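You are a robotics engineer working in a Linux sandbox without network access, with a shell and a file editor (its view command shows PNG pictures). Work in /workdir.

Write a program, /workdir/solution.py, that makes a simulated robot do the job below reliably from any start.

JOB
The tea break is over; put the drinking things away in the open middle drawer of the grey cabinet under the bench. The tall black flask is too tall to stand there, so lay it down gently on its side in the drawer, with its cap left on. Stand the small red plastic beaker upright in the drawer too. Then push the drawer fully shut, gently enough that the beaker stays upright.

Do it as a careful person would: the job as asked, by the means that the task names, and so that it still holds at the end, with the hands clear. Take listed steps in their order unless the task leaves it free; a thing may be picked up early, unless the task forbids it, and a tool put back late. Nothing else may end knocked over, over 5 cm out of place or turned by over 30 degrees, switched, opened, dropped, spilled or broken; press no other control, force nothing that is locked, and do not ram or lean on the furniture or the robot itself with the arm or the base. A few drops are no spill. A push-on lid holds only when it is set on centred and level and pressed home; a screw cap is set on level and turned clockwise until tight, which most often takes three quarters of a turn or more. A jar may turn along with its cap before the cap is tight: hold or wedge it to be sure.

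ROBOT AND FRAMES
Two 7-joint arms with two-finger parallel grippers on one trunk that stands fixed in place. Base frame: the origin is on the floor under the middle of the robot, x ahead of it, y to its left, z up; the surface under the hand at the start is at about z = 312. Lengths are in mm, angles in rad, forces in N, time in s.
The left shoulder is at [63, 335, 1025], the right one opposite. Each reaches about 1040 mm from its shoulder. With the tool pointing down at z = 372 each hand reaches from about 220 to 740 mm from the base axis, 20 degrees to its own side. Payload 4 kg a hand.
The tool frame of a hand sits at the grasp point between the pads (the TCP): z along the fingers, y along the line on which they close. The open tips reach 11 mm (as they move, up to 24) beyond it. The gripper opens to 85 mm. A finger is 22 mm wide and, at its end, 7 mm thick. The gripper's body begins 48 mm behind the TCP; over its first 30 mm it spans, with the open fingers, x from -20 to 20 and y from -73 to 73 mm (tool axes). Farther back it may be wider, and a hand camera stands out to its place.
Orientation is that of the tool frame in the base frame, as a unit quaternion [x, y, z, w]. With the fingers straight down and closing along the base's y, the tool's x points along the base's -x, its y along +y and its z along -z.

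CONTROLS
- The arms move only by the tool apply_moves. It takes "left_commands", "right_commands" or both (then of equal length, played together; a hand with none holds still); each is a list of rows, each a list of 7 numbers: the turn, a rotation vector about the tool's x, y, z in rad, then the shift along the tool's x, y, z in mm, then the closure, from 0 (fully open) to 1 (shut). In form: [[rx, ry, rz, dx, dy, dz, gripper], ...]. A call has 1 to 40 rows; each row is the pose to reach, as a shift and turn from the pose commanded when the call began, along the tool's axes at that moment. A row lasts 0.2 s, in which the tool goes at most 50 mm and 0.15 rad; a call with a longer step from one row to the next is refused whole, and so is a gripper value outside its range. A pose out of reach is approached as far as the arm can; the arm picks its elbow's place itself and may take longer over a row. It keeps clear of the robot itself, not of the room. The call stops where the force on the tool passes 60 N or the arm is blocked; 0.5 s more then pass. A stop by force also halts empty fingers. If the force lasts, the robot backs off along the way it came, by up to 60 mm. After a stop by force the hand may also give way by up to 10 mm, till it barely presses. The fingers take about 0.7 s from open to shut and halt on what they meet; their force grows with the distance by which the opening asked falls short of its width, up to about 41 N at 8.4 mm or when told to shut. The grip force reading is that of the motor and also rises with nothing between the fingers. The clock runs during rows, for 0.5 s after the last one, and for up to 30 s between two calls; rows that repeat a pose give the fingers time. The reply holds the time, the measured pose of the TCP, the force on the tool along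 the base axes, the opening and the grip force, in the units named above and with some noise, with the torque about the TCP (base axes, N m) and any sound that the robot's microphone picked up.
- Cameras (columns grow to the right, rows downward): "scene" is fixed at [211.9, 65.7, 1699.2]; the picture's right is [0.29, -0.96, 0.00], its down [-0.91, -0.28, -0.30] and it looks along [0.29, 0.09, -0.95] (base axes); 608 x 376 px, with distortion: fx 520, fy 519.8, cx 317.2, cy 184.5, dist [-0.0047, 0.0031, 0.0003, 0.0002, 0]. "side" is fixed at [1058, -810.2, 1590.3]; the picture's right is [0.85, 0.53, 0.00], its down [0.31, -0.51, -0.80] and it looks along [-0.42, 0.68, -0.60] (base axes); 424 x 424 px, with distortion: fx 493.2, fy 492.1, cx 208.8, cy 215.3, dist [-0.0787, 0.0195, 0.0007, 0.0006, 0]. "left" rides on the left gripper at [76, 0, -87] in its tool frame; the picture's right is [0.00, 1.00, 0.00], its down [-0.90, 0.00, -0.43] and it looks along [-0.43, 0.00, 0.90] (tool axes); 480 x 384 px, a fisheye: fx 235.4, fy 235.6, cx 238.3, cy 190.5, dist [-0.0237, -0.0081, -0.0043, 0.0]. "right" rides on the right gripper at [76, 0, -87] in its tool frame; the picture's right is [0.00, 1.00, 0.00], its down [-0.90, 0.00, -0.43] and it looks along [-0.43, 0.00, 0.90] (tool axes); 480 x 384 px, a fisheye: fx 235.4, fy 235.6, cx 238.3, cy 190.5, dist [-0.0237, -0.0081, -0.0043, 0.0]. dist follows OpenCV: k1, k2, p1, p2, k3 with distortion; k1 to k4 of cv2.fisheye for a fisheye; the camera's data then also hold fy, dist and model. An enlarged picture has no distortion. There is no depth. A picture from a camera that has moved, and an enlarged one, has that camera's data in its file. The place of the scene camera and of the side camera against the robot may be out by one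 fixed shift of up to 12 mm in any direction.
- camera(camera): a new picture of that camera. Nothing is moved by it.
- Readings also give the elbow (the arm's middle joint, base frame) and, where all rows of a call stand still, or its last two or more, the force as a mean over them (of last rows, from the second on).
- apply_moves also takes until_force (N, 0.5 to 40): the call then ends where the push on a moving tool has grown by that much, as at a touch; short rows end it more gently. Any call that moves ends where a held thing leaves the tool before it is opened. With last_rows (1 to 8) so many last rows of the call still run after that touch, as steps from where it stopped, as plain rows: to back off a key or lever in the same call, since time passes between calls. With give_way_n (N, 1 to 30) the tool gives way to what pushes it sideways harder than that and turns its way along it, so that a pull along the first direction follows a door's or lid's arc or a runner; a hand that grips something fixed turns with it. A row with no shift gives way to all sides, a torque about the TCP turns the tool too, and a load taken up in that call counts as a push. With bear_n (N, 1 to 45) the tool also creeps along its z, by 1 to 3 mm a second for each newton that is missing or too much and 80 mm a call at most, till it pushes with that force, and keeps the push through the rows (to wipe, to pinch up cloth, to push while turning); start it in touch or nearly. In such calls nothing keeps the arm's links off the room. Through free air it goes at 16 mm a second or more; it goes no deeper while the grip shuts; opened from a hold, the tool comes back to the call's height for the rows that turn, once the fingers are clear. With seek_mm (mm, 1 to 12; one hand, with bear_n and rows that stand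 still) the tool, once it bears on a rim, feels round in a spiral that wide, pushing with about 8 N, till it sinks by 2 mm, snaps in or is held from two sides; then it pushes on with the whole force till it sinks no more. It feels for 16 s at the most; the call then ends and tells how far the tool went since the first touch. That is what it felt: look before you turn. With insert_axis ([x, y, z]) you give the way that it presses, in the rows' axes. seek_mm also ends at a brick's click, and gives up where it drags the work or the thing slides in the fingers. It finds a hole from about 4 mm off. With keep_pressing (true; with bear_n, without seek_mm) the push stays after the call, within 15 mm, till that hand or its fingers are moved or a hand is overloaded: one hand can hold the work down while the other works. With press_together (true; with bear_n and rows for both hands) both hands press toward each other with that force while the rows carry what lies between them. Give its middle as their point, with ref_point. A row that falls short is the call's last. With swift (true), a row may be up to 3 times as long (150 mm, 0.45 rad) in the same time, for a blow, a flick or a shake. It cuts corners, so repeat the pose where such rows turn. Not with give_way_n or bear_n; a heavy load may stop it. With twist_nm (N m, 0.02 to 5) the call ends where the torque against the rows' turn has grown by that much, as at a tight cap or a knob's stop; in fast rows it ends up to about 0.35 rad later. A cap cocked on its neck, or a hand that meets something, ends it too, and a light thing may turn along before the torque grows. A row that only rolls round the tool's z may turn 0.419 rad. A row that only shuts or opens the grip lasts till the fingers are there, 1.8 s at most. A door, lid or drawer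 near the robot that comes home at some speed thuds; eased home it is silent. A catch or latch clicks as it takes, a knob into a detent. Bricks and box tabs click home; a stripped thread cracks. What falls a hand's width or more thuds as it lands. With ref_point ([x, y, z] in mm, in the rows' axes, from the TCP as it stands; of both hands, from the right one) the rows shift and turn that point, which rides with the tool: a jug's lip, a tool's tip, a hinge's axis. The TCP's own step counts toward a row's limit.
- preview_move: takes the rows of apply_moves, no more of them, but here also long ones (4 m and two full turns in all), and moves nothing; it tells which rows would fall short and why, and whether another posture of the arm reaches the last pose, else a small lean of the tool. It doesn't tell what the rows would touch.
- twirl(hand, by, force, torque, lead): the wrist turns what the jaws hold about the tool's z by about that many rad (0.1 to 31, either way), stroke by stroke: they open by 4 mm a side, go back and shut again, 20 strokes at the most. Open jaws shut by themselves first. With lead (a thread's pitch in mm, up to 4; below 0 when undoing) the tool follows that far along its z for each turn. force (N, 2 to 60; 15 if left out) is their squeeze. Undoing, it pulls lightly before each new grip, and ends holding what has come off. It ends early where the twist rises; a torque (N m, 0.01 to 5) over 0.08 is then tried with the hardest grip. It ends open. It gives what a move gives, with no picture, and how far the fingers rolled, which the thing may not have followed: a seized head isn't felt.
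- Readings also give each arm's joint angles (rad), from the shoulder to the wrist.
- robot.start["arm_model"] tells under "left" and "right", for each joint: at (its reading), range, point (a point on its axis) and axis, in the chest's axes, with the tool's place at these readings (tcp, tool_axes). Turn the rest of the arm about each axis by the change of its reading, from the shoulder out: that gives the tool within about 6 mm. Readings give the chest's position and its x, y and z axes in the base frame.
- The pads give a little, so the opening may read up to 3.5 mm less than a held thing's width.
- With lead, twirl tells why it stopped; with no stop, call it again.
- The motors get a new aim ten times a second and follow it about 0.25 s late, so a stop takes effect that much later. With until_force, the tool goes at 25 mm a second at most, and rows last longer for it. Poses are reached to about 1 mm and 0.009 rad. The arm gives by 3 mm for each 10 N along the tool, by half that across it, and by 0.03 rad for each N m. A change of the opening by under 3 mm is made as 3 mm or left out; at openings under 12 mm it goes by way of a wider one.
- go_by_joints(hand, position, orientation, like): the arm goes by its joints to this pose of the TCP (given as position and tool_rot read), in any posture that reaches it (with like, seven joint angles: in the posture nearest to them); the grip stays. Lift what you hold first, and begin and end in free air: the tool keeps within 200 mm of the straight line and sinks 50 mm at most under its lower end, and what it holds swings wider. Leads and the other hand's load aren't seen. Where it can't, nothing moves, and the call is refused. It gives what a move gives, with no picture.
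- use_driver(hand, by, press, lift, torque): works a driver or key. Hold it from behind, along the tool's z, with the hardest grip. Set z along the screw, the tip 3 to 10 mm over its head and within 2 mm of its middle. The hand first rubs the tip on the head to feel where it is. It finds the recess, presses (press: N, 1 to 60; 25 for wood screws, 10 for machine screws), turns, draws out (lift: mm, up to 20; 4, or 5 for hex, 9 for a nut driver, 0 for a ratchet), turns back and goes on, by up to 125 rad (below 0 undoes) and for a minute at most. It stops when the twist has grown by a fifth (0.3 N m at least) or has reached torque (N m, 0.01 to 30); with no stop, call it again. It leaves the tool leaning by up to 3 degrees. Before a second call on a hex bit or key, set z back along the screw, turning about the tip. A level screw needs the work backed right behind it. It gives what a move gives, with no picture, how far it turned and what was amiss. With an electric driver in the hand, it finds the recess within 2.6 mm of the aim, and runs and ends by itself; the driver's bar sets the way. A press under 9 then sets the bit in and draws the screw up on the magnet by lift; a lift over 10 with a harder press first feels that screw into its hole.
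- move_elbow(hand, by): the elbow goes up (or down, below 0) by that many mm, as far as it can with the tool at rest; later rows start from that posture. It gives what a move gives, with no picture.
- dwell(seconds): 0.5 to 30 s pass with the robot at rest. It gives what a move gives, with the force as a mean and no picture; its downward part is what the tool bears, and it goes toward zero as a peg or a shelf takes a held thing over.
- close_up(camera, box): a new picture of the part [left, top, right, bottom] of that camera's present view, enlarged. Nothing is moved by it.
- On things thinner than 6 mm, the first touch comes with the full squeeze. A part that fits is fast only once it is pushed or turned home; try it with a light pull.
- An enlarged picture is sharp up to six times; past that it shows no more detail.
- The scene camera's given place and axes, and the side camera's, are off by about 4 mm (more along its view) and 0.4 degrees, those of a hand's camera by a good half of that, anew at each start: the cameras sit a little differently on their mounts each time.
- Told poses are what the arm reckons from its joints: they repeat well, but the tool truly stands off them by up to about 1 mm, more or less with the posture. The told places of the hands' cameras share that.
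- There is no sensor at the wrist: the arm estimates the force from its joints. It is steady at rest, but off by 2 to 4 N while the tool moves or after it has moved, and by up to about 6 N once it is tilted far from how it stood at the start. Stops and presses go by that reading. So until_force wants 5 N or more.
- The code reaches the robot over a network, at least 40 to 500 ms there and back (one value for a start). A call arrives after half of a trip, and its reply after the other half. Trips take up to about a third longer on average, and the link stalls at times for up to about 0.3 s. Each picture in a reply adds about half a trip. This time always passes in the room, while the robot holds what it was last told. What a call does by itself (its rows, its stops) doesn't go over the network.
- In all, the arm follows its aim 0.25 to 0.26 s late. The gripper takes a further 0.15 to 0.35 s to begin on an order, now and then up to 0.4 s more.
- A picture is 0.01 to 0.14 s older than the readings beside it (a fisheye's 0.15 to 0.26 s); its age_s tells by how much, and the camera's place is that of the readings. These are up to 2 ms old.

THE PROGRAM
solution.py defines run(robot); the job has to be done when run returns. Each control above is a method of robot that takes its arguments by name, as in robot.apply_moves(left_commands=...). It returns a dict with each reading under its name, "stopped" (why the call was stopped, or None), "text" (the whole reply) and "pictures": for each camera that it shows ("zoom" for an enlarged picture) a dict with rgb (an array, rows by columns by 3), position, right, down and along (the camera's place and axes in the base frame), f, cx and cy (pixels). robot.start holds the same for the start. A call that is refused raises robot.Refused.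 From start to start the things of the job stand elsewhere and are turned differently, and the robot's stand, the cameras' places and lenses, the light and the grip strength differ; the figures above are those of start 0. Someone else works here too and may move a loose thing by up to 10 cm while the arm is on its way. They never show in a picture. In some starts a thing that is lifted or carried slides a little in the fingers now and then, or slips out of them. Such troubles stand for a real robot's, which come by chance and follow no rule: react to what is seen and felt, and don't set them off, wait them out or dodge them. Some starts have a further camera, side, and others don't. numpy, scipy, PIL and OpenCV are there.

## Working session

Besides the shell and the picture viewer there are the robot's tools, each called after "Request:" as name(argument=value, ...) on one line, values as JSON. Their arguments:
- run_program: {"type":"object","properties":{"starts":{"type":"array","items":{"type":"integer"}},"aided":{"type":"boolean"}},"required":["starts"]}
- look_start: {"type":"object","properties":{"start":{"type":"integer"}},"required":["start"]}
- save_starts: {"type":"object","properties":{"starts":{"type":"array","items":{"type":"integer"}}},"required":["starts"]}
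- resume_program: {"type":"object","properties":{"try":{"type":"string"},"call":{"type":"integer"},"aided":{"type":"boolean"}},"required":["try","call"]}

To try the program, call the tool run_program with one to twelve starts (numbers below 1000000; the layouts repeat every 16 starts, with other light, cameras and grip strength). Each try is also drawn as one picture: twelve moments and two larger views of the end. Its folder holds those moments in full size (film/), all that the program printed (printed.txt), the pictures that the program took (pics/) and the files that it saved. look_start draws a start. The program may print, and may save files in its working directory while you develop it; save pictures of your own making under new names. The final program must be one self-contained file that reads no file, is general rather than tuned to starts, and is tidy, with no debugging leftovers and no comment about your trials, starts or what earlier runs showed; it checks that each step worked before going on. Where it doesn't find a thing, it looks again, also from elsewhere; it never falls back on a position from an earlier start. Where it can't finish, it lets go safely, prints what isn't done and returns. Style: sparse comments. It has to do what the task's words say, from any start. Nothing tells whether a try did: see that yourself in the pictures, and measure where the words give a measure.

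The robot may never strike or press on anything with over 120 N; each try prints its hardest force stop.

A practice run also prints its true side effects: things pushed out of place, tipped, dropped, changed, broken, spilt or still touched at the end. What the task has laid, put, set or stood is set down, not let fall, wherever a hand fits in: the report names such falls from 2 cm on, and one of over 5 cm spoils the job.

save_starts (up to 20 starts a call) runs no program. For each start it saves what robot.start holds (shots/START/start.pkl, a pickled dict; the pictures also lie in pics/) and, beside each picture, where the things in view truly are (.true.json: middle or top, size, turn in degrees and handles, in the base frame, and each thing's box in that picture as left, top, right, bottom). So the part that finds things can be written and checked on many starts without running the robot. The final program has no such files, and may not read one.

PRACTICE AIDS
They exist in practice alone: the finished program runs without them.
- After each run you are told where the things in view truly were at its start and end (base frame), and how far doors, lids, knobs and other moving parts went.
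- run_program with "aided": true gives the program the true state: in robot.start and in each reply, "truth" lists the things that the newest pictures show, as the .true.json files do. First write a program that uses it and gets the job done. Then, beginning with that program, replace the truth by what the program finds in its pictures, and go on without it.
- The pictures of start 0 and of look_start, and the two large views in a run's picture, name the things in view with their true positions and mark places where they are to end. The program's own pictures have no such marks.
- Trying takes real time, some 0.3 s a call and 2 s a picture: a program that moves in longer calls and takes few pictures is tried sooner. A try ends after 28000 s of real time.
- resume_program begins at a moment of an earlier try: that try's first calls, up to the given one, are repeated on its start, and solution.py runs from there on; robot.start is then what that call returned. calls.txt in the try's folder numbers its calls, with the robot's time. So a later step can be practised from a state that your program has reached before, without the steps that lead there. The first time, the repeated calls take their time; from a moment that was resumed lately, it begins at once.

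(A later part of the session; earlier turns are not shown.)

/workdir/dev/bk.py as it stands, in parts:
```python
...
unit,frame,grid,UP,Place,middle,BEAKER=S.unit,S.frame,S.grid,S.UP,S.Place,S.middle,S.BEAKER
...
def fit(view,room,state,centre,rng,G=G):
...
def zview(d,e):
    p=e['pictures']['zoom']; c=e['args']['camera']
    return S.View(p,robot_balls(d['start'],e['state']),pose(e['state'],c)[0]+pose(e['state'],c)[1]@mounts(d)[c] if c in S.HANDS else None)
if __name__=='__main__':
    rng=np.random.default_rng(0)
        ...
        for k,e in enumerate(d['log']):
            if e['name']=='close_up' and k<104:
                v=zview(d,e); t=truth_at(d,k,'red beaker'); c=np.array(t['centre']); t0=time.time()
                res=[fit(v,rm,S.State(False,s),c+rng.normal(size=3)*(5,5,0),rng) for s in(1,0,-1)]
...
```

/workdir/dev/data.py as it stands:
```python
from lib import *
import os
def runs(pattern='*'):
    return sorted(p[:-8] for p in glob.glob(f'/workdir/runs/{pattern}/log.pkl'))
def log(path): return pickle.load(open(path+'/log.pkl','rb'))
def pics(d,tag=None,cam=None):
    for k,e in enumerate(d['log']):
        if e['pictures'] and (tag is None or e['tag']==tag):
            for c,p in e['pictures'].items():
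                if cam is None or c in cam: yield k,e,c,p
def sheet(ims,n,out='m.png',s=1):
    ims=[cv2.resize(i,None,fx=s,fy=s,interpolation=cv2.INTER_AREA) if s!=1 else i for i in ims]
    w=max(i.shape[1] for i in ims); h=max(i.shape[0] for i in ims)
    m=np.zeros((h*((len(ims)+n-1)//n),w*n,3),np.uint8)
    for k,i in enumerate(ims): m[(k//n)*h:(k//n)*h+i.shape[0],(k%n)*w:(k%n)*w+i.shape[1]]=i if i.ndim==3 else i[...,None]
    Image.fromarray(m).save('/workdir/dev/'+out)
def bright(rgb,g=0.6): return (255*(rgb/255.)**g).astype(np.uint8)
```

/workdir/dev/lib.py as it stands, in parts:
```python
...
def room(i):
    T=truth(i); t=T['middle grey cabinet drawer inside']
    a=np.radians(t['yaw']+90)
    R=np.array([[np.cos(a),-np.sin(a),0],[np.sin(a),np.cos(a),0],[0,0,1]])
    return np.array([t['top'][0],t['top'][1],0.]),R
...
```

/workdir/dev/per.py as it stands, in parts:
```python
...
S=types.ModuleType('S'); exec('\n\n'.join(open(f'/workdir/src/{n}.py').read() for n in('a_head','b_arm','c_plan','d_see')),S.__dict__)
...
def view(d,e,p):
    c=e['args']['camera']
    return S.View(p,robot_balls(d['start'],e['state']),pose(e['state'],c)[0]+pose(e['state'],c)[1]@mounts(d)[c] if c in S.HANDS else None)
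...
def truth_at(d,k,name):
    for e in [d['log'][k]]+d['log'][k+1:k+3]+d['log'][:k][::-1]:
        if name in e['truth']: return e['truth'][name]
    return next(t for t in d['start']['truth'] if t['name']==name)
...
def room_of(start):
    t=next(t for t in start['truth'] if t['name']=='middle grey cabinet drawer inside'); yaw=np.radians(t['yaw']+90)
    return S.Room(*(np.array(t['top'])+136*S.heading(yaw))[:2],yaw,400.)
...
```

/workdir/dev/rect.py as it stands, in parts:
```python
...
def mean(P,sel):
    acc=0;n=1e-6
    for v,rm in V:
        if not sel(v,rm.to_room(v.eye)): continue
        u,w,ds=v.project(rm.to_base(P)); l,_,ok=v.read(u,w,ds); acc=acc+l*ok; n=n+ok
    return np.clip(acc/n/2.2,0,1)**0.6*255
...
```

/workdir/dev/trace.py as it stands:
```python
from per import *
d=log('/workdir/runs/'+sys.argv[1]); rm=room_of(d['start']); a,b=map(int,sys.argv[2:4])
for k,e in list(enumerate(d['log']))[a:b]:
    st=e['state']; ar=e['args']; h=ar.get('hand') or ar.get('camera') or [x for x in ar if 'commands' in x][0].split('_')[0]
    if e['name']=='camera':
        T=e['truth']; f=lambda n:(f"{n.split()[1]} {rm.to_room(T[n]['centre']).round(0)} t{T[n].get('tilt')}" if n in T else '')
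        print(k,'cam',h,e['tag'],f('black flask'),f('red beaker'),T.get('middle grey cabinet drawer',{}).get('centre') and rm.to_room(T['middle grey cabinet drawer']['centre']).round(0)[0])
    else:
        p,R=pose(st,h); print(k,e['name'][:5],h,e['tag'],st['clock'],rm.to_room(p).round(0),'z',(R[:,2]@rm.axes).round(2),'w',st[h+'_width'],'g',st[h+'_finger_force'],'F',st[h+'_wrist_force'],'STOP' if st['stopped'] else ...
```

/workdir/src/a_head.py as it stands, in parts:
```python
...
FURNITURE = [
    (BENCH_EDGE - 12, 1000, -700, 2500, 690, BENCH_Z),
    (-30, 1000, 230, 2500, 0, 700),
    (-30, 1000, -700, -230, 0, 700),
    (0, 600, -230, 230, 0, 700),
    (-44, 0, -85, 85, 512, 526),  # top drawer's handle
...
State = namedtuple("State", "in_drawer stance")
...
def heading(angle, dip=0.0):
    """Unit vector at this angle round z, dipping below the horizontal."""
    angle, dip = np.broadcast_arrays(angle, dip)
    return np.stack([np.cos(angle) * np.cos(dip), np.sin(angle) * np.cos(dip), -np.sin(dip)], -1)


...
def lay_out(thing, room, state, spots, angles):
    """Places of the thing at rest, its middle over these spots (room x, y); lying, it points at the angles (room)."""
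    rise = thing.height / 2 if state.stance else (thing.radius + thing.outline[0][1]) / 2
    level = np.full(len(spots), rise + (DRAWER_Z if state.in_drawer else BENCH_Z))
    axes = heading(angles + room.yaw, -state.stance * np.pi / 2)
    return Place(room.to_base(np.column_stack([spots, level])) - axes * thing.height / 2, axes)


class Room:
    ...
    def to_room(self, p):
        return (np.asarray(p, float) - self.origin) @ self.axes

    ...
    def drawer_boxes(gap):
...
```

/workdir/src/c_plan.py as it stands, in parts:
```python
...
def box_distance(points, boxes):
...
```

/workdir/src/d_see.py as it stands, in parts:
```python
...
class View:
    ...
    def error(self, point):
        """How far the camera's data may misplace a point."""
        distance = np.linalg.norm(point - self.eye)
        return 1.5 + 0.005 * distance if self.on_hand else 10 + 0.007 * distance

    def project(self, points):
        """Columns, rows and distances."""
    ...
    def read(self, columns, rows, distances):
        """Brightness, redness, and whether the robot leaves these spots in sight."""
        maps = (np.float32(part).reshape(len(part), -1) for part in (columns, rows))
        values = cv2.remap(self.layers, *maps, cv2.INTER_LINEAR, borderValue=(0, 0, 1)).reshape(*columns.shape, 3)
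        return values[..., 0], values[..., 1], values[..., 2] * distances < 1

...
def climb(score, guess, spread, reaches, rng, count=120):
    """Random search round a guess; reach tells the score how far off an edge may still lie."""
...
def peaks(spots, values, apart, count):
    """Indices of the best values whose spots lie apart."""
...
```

```bash
cd /workdir/dev; python trace.py 017_start66 92 135 | cut -c1-210; echo; python trace.py 017_start67 82 112| cut -c1-210
```

```text
92 apply left pick 230.7 [206.  92. 902.] z [ 0.21 -0.15 -0.97] w 34.5 g 0.1 F [-0.1, 0.9, -0.3]  
93 cam left pick/track flask [-219.  -63.  345.] t90 beaker [256.  48. 814.] t0 -200.0
94 apply left back_off 234.4 [ 179.  114. 1027.] z [ 0.21 -0.15 -0.97] w 34.5 g 0.0 F [0.7, 1.6, -1.0]  
95 cam scene find/find flask [-219.  -63.  345.] t90 beaker [256.  48. 814.] t0 -200.0
96 cam right find/find flask [-219.  -63.  345.] t90 beaker [256.  48. 814.] t0 -200.0
97 cam left find/find flask [-219.  -63.  345.] t90 beaker [256.  48. 814.] t0 -200.0
98 cam side find/find flask [-219.  -63.  345.] t90 beaker [256.  48. 814.] t0 -200.0

82 go_by right pick/use/travel/go_by_joints 162.6 [-645. -273. 1106.] z [ 0.87  0.15 -0.48] w 85.3 g 0.0 F [2.4, 1.0, -2.3]  
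83 go_by right pick/use/travel/go_by_joints 164.8 [-764. -185. 1215.] z [ 0.88 -0.02 -0.47] w 85.3 g 0.1 F [2.6, -0.2, -0.9]  
84 apply left pick/grip 166.7 [ 108.  698. 1191.] z [ 0.41 -0.63 -0.66] w 33.5 g 0.1 F [3.4, -0.3, 0.1]  
85 go_by left pick/travel/go_by_joints 170.3 [ 175.  553. 1070.] z [-0.04 -0.37 -0.93] w 33.5 g 0.0 F [1.4, -0.8, 1.5]  
86 go_by left pick/travel/go_by_joints 173.8 [194. 327. 974.] z [-0.  0. -1.] w 33.5 g 0.0 F [-0.5, 0.0, 0.3]  
87 cam left pick/track flask [-214.  -63.  345.] t90 beaker [169. 299. 814.] t0 -201.0
88 cam scene pick/check_way/track flask [-214.  -63.  345.] t90 beaker [169. 299. 814.] t0 -201.0
89 cam right pick/check_way/track flask [-214.  -63.  345.] t90 beaker [169. 299. 814.] t0 -201.0
90 apply left pick 179.9 [192. 330. 904.] z [-0.  0. -1.] w 33.5 g 0.1 F [0.7, 0.0, 2.2]  
91 cam left pick/track flask [-214.  -63.  345.] t90 beaker [169. 299. 814.] t0 -201.0
92 cam scene pick/check_way/track flask [-214.  -63.  345.] t90 beaker [169. 299. 814.] t0 -201.0
93 cam right pick/check_way/track flask [-214.  -63.  345.] t90 beaker [169. 299. 814.] t0 -201.0
94 apply left pick 185.9 [193. 331. 843.] z [-0.  0. -1.] w 33.5 g 0.2 F [0.6, -0.6, 1.0]  
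95 cam left pick/track flask [-214.  -63.  345.] t90 beaker [169. 299. 814.] t0 -201.0
96 apply left pick/grip 188.1 [193. 331. 845.] z [-0.   -0.01 -1.  ] w 5.1 g 33.4 F [0.6, -1.2, 1.5]  
97 apply left pick 189.8 [193. 331. 894.] z [ 0. -0. -1.] w 5.1 g 33.6 F [-0.1, -0.7, -1.8]  
98 cam scene put/track flask [-214.  -63.  345.] t90 beaker [170. 299. 863.] t2 -201.0
99 cam left put/track flask [-214.  -63.  345.] t90 beaker [170. 299. 863.] t2 -201.0
100 cam right put/track flask [-214.  -63.  345.] t90 beaker [170. 299. 863.] t2 -201.0
101 apply left put/travel 201.2 [117. 204. 916.] z [-0.07 -0.22 -0.97] w 0.0 g 28.8 F [0.7, -0.7, 0.4] STOP 
102 apply left back_off 203.6 [ 126.  234. 1043.] z [-0.07 -0.22 -0.97] w 0.0 g 28.9 F [1.4, -1.3, -0.4]  
103 cam scene find/find flask [-214.  -63.  345.] t90 beaker [ 67. 101. 822.] t88 -201.0
104 cam right find/find flask [-214.  -63.  345.] t90 beaker [ 67. 101. 822.] t88 -201.0
105 cam left find/find flask [-214.  -63.  345.] t90 beaker [ 67. 101. 822.] t88 -201.0
106 cam side find/find flask [-214.  -63.  345.] t90 beaker [ 67. 101. 822.] t88 -201.0
107 go_by left find/find/use/travel/go_by_joints 217.2 [ 168.  502. 1108.] z [-0.02 -0.45 -0.89] w 0.0 g 29.3 F [3.0, -2.8, -0.3]  
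108 go_by left find/find/use/travel/go_by_joints 221.0 [ 108.  698. 1190.] z [ 0.41 -0.62 -0.67] w 0.0 g 28.7 F [2.8, -0.1, 1.0]  
109 cam scene find/find flask [-214.  -63.  345.] t90 beaker [ 67. 101. 822.] t88 -201.0
110 cam right find/find flask [-214.  -63.  345.] t90 beaker [ 67. 101. 822.] t88 -201.0
111 cam left find/find flask [-214.  -63.  345.] t90 beaker [ 67. 101. 822.] t88 -201.0Traceback (most recent call last):
  File "/workdir/dev/trace.py", line 9, in <module>
    p,R=pose(st,h); print(k,e['name'][:5],h,e['tag'],st['clock'],rm.to_room(p).round(0),'z',(R[:,2]@rm.axes).round(2),'w',st[h+'_width'],'g',st[h+'_finger_force'],'F',st[h+'_wrist_force'],'STOP' if st['stopped'] else '',st.get('heard') or '')
        ~~~~^^^^^^
  File "/workdir/dev/per.py", line 13, in pose
    def pose(st,c): return np.array(st[c+'_position']),Rot.from_quat(st[c+'_tool_rot']).as_matrix()
                                    ~~^^^^^^^^^^^^^^^
KeyError: 'scene_position'
```

```bash
cd /workdir/runs; grep beaker 017_start66/notes.txt | awk '$1>=60' | cut -c1-130 | awk '{ if ($7>0.3) print}' | head -40; echo; grep beaker 017_start72/notes.txt | awk '$1>=60' | awk '{ if ($7>0.3) print}'| head -30
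```

```text
66 put/check_way/track beaker [0, 1] fit 0.48 err [4. 4. 0.] tilt 0/0 t 0.7
78 find/find beaker [0, 1] fit 0.44 err [4. 4. 0.] tilt 0/0 t 1.1
78 find/find beaker [0, 0] fit 0.31 err [-0.  7.  8.] tilt 90/0 t 3.5
78 find/find beaker [0, -1] fit 0.36 err [5. 2. 0.] tilt 180/0 t 1.3
90 pick/track beaker [0, 1] fit 0.59 err [ 2. -0.  0.] tilt 0/0 t 0.3
94 pick/track beaker [0, 1] fit 0.52 err [2. 1. 0.] tilt 0/0 t 0.3
99 find/find beaker [0, 1] fit 0.55 err [3. 1. 0.] tilt 0/0 t 1.3
99 find/find beaker [0, -1] fit 0.38 err [ 3. -1.  0.] tilt 180/0 t 1.3
105 pick/track beaker [0, 1] fit 0.59 err [2. 1. 0.] tilt 0/0 t 0.3
109 pick/track beaker [0, 1] fit 0.62 err [1. 1. 0.] tilt 0/0 t 0.4
113 pick/track beaker [0, 1] fit 0.49 err [ 2. -1.  0.] tilt 0/0 t 0.4
124 find/find beaker [0, 1] fit 0.52 err [2. 1. 0.] tilt 0/0 t 1.2
124 find/find beaker [0, -1] fit 0.34 err [3. 5. 0.] tilt 180/0 t 1.2
131 pick/track beaker [0, 1] fit 0.57 err [2. 0. 0.] tilt 0/0 t 0.3
135 pick/track beaker [0, 1] fit 0.61 err [1. 0. 0.] tilt 0/0 t 0.5
139 pick/track beaker [0, 1] fit 0.51 err [3. 1. 0.] tilt 0/0 t 0.5
166 find/find beaker [1, 1] fit 0.38 err [-0. -1.  0.] tilt 0/0 t 0.8
166 find/find beaker [1, -1] fit 0.40 err [-0. -1.  0.] tilt 180/0 t 0.7
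174 find/find beaker [1, 1] fit 0.40 err [ 0. -2.  0.] tilt 0/0 t 1.0
174 find/find beaker [1, -1] fit 0.43 err [ 2. -0.  0.] tilt 180/0 t 1.0
183 find/find beaker [1, 1] fit 0.43 err [2. 3. 0.] tilt 0/0 t 1.0
183 find/find beaker [1, -1] fit 0.44 err [3. 2. 0.] tilt 180/0 t 1.0
192 find/find beaker [1, 1] fit 0.47 err [1. 3. 0.] tilt 0/0 t 1.0
192 find/find beaker [1, -1] fit 0.45 err [2. 2. 0.] tilt 180/0 t 0.9
196 check_both/find/find beaker [1, 1] fit 0.47 err [1. 3. 0.] tilt 0/0 t 1.0
196 check_both/find/find beaker [1, -1] fit 0.45 err [2. 1. 0.] tilt 180/0 t 1.0

60 put/check_way/track beaker [0, 1] fit 0.50 err [1. 9. 0.] tilt 0/0 t 0.9
72 find/find beaker [0, 1] fit 0.50 err [1. 9. 0.] tilt 0/0 t 1.0
72 find/find beaker [0, 0] fit 0.32 err [-4. 13.  8.] tilt 90/0 t 4.3
72 find/find beaker [0, -1] fit 0.40 err [4. 5. 0.] tilt 180/0 t 1.1
82 pick/track beaker [0, 1] fit 0.59 err [1. 1. 0.] tilt 0/0 t 0.3
86 pick/track beaker [0, 1] fit 0.54 err [2. 1. 0.] tilt 0/0 t 0.4
91 find/find beaker [0, 1] fit 0.51 err [1. 3. 0.] tilt 0/0 t 1.1
91 find/find beaker [0, -1] fit 0.33 err [0. 3. 0.] tilt 180/0 t 0.8
96 pick/track beaker [0, 1] fit 0.62 err [2. 0. 0.] tilt 0/0 t 0.4
100 pick/track beaker [0, 1] fit 0.58 err [ 2. -0.  0.] tilt 0/0 t 0.5
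104 pick/track beaker [0, 1] fit 0.57 err [2. 0. 0.] tilt 0/0 t 0.4
128 find/find beaker [1, 1] fit 0.37 err [-0. -0.  0.] tilt 0/0 t 0.6
128 find/find beaker [1, -1] fit 0.46 err [ 1. -1.  0.] tilt 180/0 t 0.5
133 find/find beaker [1, 1] fit 0.41 err [ 3. -1.  0.] tilt 0/0 t 0.4
133 find/find beaker [1, -1] fit 0.42 err [ 3. -2.  0.] tilt 180/0 t 0.4
139 find/find beaker [1, 1] fit 0.44 err [ 6. -2.  0.] tilt 0/0 t 0.7
139 find/find beaker [1, -1] fit 0.41 err [ 4. -2.  0.] tilt 180/0 t 0.6
141 check_both/find/find beaker [1, 1] fit 0.44 err [ 6. -2.  0.] tilt 0/0 t 0.8
141 check_both/find/find beaker [1, -1] fit 0.41 err [ 4. -2.  0.] tilt 180/0 t 0.6
```

```bash
cd /workdir/dev; sed -i "s/if e\['name'\]=='camera':/if e['name'] in ('camera','close_up'):/" trace.py; cat > t_zoom.py <<'P'
from bk import *
ims=[]
for r in runs('017*'):
    d=log(r); n=0
    for k,e in enumerate(d['log']):
        if e['name']=='close_up' and truth_at(d,k,'red beaker')['centre'][2]<500 and n<4:
            n+=1
            v=zview(d,e); c=np.array(truth_at(d,k,'red beaker')['centre'])
            xy=grid(*[np.arange(-75,75,1.0)]*2); pts=c+xy@frame(c-v.eye,(0.6,0.48,0.64))[:,:2].T
            u,w,dist=v.project(pts.reshape(150,150,3)); im=cv2.remap(np.asarray(v.picture['rgb']),u,w,cv2.INTER_LINEAR)
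            cv2.putText(im,f"{r[-2:]} {k} {e['args']['camera']}",(2,12),0,0.4,(0,0,255))
            ims.append(im)
print(len(ims))
sheet(ims,8)
P
python t_zoom.py
```

```text
40
```

View /workdir/dev/m.png

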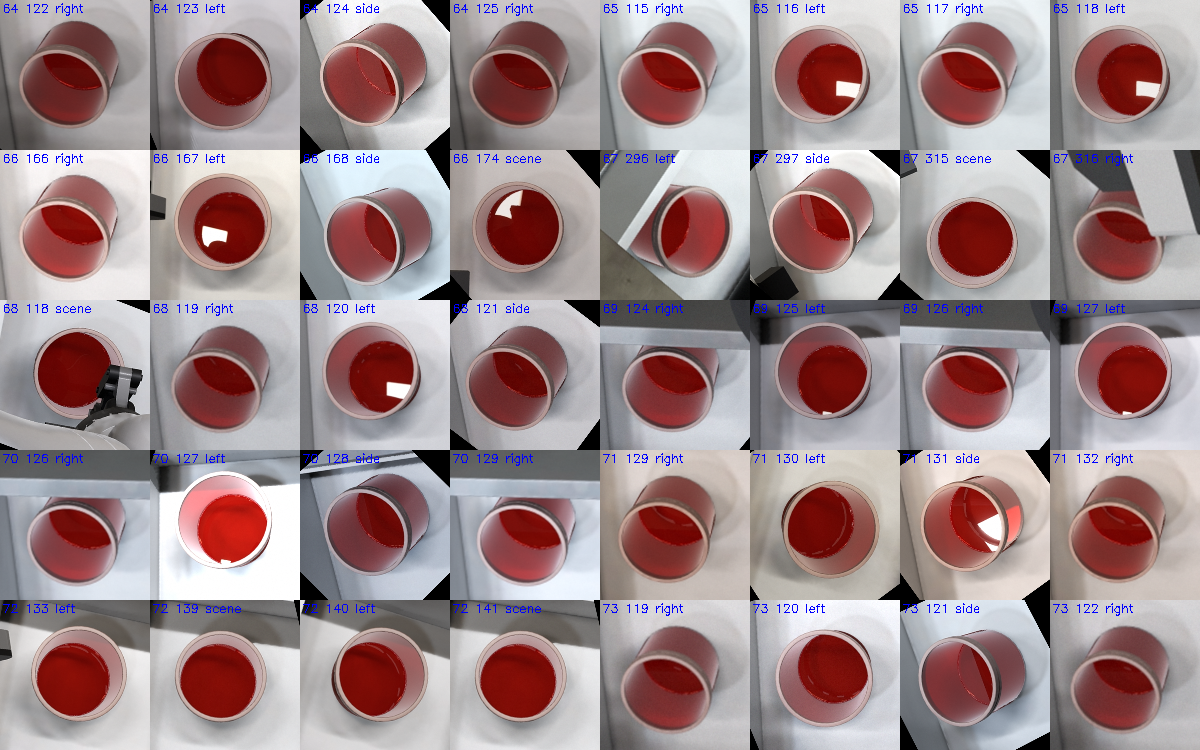

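```bash
cd /workdir/dev; cat > bk2.py <<'P'
from per import *
from bk import zview
from itertools import product
unit,frame,grid,UP,Place,middle,BEAKER=S.unit,S.frame,S.grid,S.UP,S.Place,S.middle,S.BEAKER
LIP,TOP,LIP_R,MOUTH,R0,SLOPE=57.0,68.2,44.3,40.0,38.6,0.07
def parts(feet,axes,eye,rays):
    start=np.float32(eye-feet); axes=np.float32(axes)
    height=(start*axes).sum(1,keepdims=True); rise=axes@rays.T+1e-9
    a=np.maximum(1-rise**2,1e-6); b=start@rays.T-height*rise; c=(start**2).sum(1,keepdims=True)-height**2
    nearest=height-b/a*rise
    def off(low,high):
        h=np.clip(nearest,low,high); t=(h-height)/rise
        return np.sqrt(np.abs(c+t*(2*b+a*t)))-SLOPE*h
    body=off(0,TOP)<R0
    lip=off(LIP,TOP)<LIP_R-SLOPE*62
    mouth=off(TOP,TOP)<MOUTH-SLOPE*TOP
    floor=(off(0,0)<R0)&((height<0)|(height>TOP)&mouth)
    lip&=~np.where(height>TOP,mouth,(height<LIP)&(off(0,LIP)<R0))
    facing=np.where(floor,np.abs(rise),np.sqrt(a*np.maximum(0,1-(c-b*b/a)/41**2)))
    return body&~lip,lip,facing
def patch(view,centre,room,others=np.zeros((0,4)),R=76,step=2.5):
    xy=grid(*[np.arange(-R,R,step)]*2); xy=xy[np.hypot(*xy.T)<R]
    pts=centre+xy@frame(centre-view.eye,(0.6,0.48,0.64))[:,:2].T
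    u,v,dist=view.project(pts[None]); shown=view.read(u,v,dist)[2][0]
    rays=unit(pts-view.eye)
    if centre[2]<500:
        way=rays[:,None]*(np.array([S.WALL_TOP,S.PANEL_TOP,S.BENCH_Z])-view.eye[2])[:,None]/rays[:,None,2:]+view.eye
        shown&=(S.box_distance(room.to_room(way),S.FURNITURE[:1]+room.drawer_boxes(room.gap))>view.error(centre)).all(1)
    rgb=cv2.remap(cv2.GaussianBlur(np.asarray(view.picture['rgb'],np.float32),(0,0),0.7),np.float32(u),np.float32(v),cv2.INTER_LINEAR)[0]
    red=(rgb[:,0]-rgb[:,1:].max(1))/(rgb[:,0]+10)
    core=np.hypot(*xy.T)<48
    return np.float32(rays[shown]),np.clip(red[shown],0,0.8),rgb[shown,1:].max(1),shown[core].mean(),xy[shown]
def zooms(pat=('016*','017*')):
    for r in sum((runs(p) for p in pat),[]):
        d=log(r); rm=room_of(d['start']); seen=set()
        for k,e in enumerate(d['log']):
            if e['name']=='close_up':
                t=truth_at(d,k,'red beaker'); v=zview(d,e); key=(tuple(np.round(v.eye,-1)),tuple(t['centre']))
                if key not in seen:
                    seen.add(key); yield r[-2:],k,e['args']['camera'],v,rm,t
if __name__=='__main__':
    import bk
    rng=np.random.default_rng(0); T={}
    for r,k,c,v,rm,t in zooms():
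        cen=np.array(t['centre']); st=S.State(cen[2]<500,int(t['tilt']<45))
        if c not in S.HANDS: continue
        pl,s,sh=bk.fit(v,rm,st,cen,rng)
        if pl is None or sh<0.9: continue
        rays,red,white,_,_=patch(v,cen,rm)
        B,L,F=(x[0] for x in parts(pl.foot[None],pl.axis[None],v.eye,rays)); bg=~B&~L
        w=white/np.median(white[bg])
        row=[np.median(red[m]) if m.sum()>10 else np.nan for m in [B&(F>=a)&(F<a+.125) for a in np.arange(0,1,.125)]+[L,bg]]
        row2=[np.median(w[m]) if m.sum()>10 else np.nan for m in [B&(F>=a)&(F<a+.125) for a in np.arange(0,1,.125)]+[L,bg]]
        T.setdefault(st,[]).append([row,row2])
    for st,a in T.items():
        a=np.array(a); print(st,len(a)); 
        for j in(0,1): print(np.nanpercentile(a[:,j],(10,50,90),axis=0))
P
python bk2.py 2>/dev/null
```

```text
State(in_drawer=False, stance=0) 19
[[0.44 0.43 0.55 0.65 0.75 0.76 0.69 0.72 0.1  0.04]
 [0.54 0.51 0.62 0.72 0.79 0.8  0.8  0.8  0.14 0.05]
 [0.55 0.6  0.7  0.78 0.8  0.8  0.8  0.8  0.2  0.06]]
[[0.3  0.26 0.16 0.09 0.07 0.05 0.07 0.06 1.01 1.  ]
 [0.32 0.42 0.32 0.19 0.12 0.09 0.11 0.09 1.4  1.  ]
 [0.45 0.72 0.46 0.28 0.18 0.16 0.34 0.17 1.81 1.  ]]
State(in_drawer=False, stance=1) 26
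[[0.39 0.46 0.6  0.72 0.77 0.79 0.8  0.79 0.11 0.05]
 [0.45 0.52 0.65 0.74 0.79 0.8  0.8  0.8  0.17 0.1 ]
 [0.5  0.58 0.69 0.78 0.8  0.8  0.8  0.8  0.2  0.11]]
[[0.46 0.23 0.13 0.08 0.05 0.04 0.04 0.06 1.18 1.  ]
 [0.54 0.34 0.22 0.13 0.08 0.07 0.07 0.08 1.38 1.  ]
 [0.61 0.42 0.29 0.16 0.1  0.09 0.1  0.18 2.33 1.  ]]
State(in_drawer=True, stance=1) 22
[[0.08 0.14 0.27 0.38 0.53  nan 0.79 0.8  0.09 0.  ]
 [0.12 0.2  0.35 0.41 0.55  nan 0.8  0.8  0.13 0.01]
 [0.17 0.28 0.42 0.49 0.58  nan 0.8  0.8  0.16 0.02]]
[[0.75 0.55 0.39 0.32 0.24  nan 0.04 0.04 0.69 1.  ]
 [0.78 0.67 0.47 0.34 0.25  nan 0.05 0.05 0.79 1.  ]
 [0.96 0.74 0.55 0.38 0.29  nan 0.07 0.07 0.93 1.  ]]
```

```bash
cd /workdir/dev; cat > bk3.py <<'P'
from bk2 import *
def score_fn(view,room,centre,in_drawer):
    rays,red,white,shown,xy=patch(view,centre,room)
    if shown<0.3: return None,shown
    z=np.float32(red-red.mean())
    pale=np.clip(white/(np.percentile(white,75)+1),0.9,1.6); pale=np.float32(pale-pale.mean())
    def score(feet,axes):
        B,L,F=parts(feet,axes,view.eye,rays)
        T=B*np.minimum(0.75,(0.05 if in_drawer else 0.3)+0.85*F)+L*np.float32(0.1)
        T-=T.mean(1,keepdims=True)
        fit=1-((T-z)**2).sum(1)/(z@z+0.002*len(z))
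        if not in_drawer:
            fit+=W*(L@pale)/(L.sum(1)+60)
        return fit
    return score,shown
W=0.3
def fit(view,room,centre,in_drawer,rng):
    sc,shown=score_fn(view,room,centre,in_drawer)
    if sc is None: return None,shown
    res=[]
    for stance in(1,0,-1):
        state=S.State(in_drawer,stance)
        places=lambda t:S.lay_out(BEAKER,room,state,t[:,:2],t[:,2])
        score=lambda t,_=0: sc(*places(t))
        xy0=room.to_room(centre)[:2]
        t=grid(xy0[0]+np.arange(-16,17,8),xy0[1]+np.arange(-16,17,8),[0] if state.stance else np.radians(np.arange(0,360,30)))
        v=score(t); out=[]
        for k in S.peaks(S.heading(t[:,2]),v,0.9,1 if state.stance else 2):
            b=S.climb(score,t[k],(5,5,0.2),(1,1),rng,40); out.append((score(b[None])[0],b))
        s,b=max(out,key=lambda x:x[0]); f,a=places(b[None]); res.append((Place(f[0],a[0]),s,0))
    return res,shown
if __name__=='__main__':
    rng=np.random.default_rng(0); R={}
    for r,k,c,v,rm,t in zooms():
        cen=np.array(t['centre']); st=S.State(cen[2]<500,int(t['tilt']<45))
        res,shown=fit(v,rm,cen+rng.normal(size=3)*(5,5,0),st.in_drawer,rng)
        if res is None or shown<0.5: continue
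        f=np.array([x[1] for x in res]); i=1-st.stance
        ob=np.degrees(np.arccos(unit(v.eye-cen)[2]))
        R.setdefault((st,ob>20),[]).append((f[i],f[i]-np.delete(f,i).max(),np.linalg.norm(middle(BEAKER,res[i][0])-cen),shown))
        if f[i]-np.delete(f,i).max()<0.06 or f[i]<0.65: print(r,k,c,tuple(st),f,'shown %.2f obl %.0f'%(shown,ob))
    for key in sorted(R):
        a=np.array(R[key]); print(key,len(a),'fit',np.percentile(a[:,0],(0,10,50)),'margin',np.percentile(a[:,1],(0,10,50)),'err',np.percentile(a[:,2],(50,90,100)))
P
time python bk3.py
```

```text
65 14 right (False, 1) [0.69 0.75 0.52] shown 1.00 obl 65
65 16 side (False, 1) [0.41 0.55 0.31] shown 1.00 obl 57
66 15 side (False, 1) [0.35 0.49 0.21] shown 1.00 obl 51
66 102 side (False, 1) [0.3  0.45 0.14] shown 1.00 obl 52
66 127 side (False, 1) [0.29 0.13 0.15] shown 1.00 obl 50
68 118 scene (True, 1) [0.99 0.88 0.96] shown 0.58 obl 6
(State(in_drawer=False, stance=0), False) 1 fit [1.03 1.03 1.03] margin [0.45 0.45 0.45] err [1.66 1.66 1.66]
(State(in_drawer=False, stance=0), True) 25 fit [0.88 0.93 0.99] margin [0.21 0.32 0.5 ] err [ 4.25  9.86 21.51]
(State(in_drawer=False, stance=1), False) 7 fit [1.05 1.05 1.07] margin [0.16 0.16 0.17] err [3.68 6.56 8.04]
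(State(in_drawer=False, stance=1), True) 43 fit [0.29 0.69 1.03] margin [-0.15  0.15  0.25] err [ 5.72  9.82 13.77]
(State(in_drawer=True, stance=1), False) 18 fit [0.86 0.86 0.98] margin [0.03 0.08 0.14] err [ 2.3   5.49 15.42]
(State(in_drawer=True, stance=1), True) 17 fit [0.71 0.91 0.96] margin [0.1  0.12 0.19] err [4.8  7.21 9.31]
real	0m49.183s
user	1m4.075s
sys	0m1.159s
```

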